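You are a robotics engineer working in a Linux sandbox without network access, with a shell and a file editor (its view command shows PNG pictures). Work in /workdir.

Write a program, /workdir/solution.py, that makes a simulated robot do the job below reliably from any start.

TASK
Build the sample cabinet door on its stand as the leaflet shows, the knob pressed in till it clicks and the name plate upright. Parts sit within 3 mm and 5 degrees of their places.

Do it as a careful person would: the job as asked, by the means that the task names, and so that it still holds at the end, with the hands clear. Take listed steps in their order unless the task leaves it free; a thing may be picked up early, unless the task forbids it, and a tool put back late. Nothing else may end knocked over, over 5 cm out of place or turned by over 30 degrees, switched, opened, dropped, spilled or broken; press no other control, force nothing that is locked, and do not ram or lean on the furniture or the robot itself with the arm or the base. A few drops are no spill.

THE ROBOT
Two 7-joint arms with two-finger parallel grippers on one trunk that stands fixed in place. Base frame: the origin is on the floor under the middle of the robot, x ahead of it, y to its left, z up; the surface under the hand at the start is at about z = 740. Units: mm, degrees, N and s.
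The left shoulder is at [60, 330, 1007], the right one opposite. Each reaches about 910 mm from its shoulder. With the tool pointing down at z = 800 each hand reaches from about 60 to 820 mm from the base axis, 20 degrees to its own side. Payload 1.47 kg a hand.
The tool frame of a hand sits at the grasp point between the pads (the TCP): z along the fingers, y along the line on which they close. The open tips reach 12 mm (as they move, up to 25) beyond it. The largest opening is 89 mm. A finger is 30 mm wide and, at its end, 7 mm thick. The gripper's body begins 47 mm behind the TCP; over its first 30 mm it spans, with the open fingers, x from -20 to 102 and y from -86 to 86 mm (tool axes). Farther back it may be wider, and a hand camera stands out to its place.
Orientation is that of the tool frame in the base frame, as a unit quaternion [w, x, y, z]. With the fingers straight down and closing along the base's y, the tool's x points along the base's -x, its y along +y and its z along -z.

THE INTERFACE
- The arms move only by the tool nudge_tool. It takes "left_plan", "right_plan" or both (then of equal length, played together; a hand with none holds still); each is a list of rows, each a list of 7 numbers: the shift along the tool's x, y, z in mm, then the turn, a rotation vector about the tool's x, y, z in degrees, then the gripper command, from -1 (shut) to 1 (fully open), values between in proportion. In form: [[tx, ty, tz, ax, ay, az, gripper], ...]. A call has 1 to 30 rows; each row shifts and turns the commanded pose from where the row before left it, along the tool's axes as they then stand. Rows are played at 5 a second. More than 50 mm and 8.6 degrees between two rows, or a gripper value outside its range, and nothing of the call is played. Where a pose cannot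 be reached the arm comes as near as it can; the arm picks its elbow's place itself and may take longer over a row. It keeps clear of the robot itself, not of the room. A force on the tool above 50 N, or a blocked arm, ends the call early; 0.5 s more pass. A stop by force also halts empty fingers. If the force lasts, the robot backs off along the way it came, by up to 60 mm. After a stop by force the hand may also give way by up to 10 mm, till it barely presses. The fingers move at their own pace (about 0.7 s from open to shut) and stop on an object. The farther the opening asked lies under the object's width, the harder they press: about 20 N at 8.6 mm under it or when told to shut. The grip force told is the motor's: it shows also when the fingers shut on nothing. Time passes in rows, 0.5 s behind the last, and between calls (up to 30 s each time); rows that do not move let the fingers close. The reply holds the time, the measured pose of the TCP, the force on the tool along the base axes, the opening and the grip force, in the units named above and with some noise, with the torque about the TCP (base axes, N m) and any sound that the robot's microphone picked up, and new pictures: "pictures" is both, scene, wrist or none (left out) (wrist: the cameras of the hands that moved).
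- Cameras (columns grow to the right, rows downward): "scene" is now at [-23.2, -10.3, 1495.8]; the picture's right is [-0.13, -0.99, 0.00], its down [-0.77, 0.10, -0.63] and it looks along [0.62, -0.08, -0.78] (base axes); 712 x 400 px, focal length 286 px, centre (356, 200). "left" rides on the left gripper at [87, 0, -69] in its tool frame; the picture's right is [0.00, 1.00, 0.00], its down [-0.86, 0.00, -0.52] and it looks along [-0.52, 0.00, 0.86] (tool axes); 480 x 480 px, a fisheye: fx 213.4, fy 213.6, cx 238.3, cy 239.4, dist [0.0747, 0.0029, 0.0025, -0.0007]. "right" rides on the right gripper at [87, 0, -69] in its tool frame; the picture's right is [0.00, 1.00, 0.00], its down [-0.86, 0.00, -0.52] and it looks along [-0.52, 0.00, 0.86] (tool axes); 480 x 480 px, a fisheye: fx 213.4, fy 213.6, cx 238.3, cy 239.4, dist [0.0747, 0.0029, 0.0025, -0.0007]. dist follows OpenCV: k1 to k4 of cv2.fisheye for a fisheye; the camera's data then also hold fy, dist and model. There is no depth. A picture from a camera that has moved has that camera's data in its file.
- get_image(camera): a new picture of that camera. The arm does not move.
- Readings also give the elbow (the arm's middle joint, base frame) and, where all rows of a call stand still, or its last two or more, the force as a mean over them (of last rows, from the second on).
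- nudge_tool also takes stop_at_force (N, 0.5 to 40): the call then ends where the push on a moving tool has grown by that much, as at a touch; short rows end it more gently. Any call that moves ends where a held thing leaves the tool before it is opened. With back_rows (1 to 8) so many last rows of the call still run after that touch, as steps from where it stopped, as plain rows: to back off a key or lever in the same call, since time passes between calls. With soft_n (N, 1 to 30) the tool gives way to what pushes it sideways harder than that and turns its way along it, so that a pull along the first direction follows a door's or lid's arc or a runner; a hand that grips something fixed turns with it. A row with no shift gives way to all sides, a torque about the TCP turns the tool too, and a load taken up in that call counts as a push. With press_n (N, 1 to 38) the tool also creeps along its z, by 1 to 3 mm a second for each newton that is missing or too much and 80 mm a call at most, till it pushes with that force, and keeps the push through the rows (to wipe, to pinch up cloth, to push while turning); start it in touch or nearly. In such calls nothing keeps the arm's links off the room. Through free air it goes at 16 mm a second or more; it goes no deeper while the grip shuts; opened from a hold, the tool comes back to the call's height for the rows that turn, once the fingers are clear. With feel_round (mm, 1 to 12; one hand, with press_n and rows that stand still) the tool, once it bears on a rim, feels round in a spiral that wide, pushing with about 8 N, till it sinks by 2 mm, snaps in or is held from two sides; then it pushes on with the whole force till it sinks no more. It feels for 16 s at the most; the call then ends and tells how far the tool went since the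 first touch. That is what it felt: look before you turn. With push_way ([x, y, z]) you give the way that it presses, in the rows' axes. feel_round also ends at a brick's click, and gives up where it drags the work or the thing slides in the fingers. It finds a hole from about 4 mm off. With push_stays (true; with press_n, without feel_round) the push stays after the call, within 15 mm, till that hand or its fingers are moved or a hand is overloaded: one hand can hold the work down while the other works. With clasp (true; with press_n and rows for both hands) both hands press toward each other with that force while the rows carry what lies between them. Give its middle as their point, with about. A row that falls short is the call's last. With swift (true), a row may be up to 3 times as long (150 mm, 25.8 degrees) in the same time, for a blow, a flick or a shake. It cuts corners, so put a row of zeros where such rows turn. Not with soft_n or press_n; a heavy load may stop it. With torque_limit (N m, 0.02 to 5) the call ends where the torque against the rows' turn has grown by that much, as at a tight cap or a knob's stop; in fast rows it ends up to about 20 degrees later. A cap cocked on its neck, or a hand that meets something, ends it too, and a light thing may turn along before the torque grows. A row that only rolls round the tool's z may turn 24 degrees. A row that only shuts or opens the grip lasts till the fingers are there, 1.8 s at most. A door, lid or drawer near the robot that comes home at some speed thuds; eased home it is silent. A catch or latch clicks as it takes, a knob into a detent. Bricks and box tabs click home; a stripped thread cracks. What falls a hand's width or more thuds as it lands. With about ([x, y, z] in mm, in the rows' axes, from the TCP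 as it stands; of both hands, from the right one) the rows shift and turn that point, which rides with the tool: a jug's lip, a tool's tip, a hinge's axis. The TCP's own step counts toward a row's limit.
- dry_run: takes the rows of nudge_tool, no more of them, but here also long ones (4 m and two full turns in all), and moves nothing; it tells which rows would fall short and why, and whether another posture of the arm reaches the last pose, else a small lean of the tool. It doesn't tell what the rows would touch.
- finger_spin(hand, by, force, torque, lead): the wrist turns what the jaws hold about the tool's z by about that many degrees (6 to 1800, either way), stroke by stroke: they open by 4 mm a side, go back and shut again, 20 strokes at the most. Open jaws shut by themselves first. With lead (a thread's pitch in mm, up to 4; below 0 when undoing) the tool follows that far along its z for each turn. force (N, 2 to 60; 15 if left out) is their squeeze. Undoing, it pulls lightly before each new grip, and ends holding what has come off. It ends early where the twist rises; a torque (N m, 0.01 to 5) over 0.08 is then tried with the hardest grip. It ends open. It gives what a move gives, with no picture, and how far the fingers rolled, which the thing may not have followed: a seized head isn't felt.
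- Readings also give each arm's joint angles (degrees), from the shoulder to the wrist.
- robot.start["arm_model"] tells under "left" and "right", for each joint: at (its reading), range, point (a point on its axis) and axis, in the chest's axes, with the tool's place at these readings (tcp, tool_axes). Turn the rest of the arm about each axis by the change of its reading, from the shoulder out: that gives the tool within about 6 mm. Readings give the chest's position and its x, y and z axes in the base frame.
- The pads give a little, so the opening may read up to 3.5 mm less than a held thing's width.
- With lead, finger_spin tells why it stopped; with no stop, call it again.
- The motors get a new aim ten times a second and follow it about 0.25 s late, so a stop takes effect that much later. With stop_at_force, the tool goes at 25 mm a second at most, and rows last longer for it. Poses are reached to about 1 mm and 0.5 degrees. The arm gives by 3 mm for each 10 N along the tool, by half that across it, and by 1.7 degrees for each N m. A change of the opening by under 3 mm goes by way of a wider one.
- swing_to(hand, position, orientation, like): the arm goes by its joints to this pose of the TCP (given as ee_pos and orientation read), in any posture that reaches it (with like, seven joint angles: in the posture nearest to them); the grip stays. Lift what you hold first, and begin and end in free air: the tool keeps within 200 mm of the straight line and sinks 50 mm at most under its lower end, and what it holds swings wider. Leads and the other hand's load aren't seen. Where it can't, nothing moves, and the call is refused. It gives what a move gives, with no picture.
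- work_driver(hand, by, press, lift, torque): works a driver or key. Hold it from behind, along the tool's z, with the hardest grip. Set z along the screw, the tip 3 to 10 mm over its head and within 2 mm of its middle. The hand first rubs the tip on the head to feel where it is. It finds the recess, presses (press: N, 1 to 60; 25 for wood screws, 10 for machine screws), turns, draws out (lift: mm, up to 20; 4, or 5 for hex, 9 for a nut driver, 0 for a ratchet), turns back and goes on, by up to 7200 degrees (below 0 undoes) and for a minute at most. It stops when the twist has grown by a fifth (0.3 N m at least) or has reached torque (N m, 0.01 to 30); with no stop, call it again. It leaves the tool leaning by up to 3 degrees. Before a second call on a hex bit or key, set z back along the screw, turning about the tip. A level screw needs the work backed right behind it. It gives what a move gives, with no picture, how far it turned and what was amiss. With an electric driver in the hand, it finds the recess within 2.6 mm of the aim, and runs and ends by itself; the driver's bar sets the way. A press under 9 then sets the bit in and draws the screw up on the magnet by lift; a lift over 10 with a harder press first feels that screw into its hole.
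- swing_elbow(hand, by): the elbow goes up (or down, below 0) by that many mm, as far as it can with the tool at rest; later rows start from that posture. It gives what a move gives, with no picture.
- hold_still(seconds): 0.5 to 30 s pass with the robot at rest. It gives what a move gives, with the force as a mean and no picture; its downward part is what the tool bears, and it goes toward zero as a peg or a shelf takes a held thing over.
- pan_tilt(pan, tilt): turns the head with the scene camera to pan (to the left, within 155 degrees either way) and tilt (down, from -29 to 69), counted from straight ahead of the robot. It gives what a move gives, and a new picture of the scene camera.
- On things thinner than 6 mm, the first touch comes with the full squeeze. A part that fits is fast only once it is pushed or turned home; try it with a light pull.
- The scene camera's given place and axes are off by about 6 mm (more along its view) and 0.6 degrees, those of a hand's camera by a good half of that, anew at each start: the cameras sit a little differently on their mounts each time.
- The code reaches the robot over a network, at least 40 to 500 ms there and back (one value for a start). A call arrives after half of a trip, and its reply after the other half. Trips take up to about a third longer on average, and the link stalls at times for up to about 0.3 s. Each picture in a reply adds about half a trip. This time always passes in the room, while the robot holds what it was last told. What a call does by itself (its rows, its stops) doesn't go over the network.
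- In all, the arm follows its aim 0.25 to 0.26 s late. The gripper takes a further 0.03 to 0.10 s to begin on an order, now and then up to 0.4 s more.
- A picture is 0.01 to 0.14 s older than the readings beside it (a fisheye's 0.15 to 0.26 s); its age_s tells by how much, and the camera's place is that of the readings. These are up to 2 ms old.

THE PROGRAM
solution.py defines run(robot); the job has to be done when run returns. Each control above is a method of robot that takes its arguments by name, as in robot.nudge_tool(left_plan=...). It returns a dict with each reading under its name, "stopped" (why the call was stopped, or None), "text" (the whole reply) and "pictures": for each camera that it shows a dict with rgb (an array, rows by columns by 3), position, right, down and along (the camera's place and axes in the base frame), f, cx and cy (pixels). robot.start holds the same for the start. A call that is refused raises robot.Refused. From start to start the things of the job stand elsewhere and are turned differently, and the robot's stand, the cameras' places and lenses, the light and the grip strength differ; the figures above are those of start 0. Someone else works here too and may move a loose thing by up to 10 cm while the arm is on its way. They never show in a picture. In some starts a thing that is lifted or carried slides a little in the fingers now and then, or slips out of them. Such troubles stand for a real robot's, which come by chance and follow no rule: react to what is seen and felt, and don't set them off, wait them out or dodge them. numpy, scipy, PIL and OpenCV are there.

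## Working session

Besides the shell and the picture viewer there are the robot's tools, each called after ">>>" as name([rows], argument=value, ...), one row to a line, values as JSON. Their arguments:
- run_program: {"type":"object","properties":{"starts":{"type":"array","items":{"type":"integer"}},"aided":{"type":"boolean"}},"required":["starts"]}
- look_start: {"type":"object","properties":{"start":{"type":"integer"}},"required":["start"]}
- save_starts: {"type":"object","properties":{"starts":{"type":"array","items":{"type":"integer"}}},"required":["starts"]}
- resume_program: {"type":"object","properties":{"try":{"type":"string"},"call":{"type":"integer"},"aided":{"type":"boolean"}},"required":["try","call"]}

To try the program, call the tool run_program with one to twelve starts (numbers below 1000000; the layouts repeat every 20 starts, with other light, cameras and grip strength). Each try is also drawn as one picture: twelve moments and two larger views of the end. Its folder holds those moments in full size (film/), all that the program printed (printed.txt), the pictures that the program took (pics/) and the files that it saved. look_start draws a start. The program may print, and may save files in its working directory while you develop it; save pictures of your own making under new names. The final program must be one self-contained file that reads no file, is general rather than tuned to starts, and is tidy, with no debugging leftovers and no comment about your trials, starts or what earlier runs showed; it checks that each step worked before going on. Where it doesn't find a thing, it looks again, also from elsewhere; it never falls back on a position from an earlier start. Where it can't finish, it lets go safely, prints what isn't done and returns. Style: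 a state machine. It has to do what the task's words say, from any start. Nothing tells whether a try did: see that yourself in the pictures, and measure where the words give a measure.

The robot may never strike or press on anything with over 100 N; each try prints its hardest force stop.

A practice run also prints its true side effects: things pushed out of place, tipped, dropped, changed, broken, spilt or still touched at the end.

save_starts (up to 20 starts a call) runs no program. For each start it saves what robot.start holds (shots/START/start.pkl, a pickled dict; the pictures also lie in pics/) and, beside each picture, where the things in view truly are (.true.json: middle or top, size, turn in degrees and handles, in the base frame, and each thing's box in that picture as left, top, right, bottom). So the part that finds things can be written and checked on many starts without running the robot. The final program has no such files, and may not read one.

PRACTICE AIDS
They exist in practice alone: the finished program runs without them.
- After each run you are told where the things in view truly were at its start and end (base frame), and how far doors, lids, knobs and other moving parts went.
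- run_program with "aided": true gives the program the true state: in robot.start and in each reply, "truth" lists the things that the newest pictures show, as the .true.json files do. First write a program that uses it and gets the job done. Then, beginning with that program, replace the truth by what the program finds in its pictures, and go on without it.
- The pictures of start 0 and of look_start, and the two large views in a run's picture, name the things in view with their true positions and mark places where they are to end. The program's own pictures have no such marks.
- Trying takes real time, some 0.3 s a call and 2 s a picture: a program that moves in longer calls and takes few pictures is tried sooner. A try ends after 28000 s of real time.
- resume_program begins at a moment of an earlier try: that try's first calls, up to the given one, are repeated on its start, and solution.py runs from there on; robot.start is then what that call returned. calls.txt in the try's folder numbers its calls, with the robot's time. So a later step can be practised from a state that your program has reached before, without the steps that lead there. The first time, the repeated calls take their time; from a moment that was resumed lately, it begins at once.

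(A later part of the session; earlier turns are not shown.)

View /workdir/knob412.png

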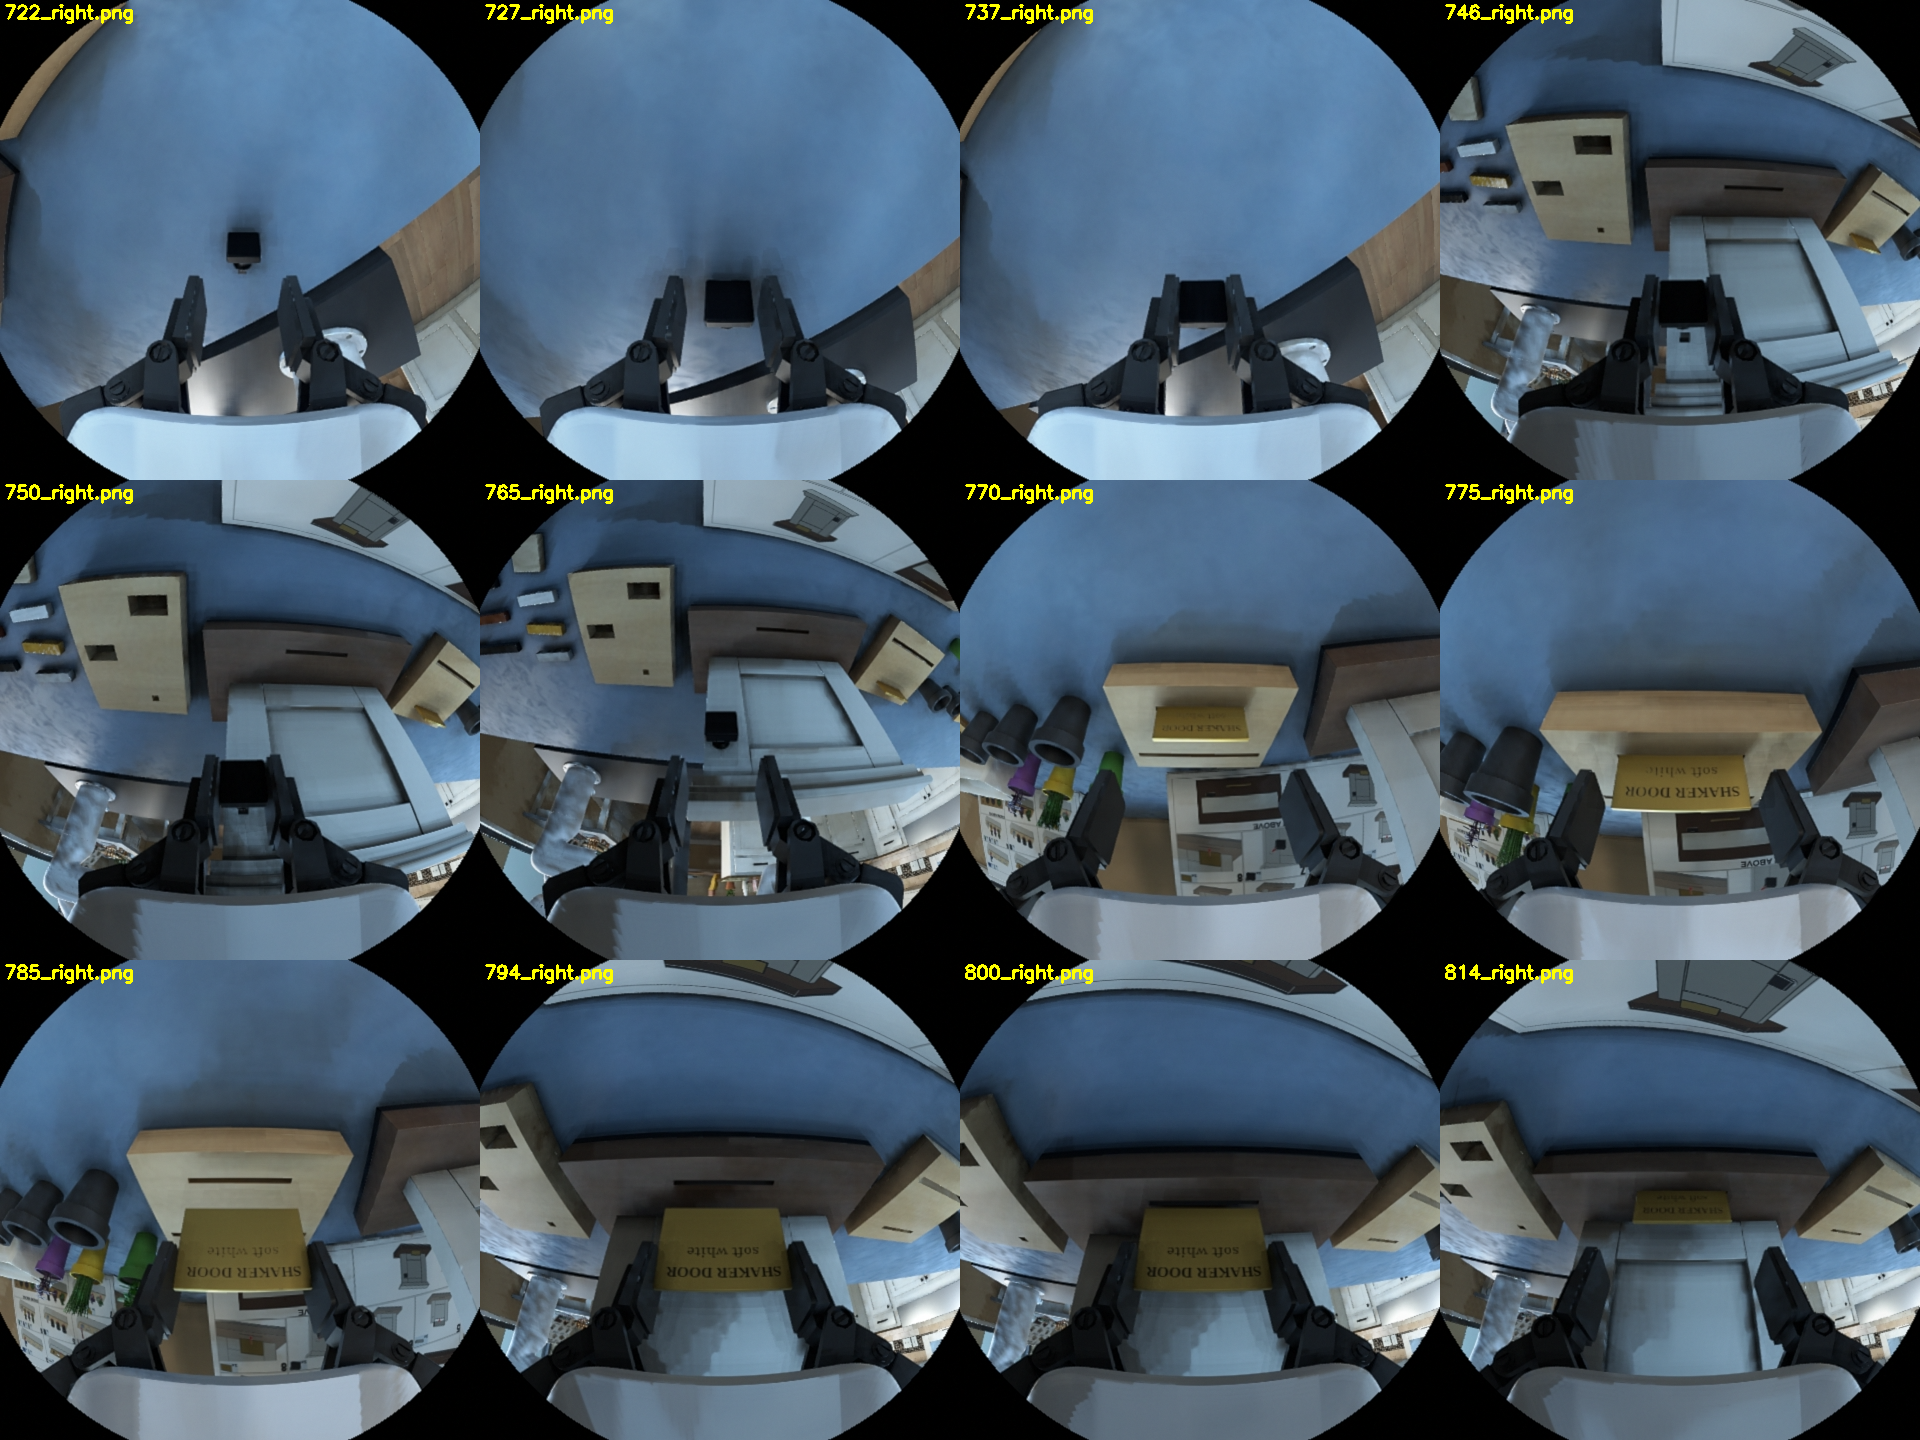

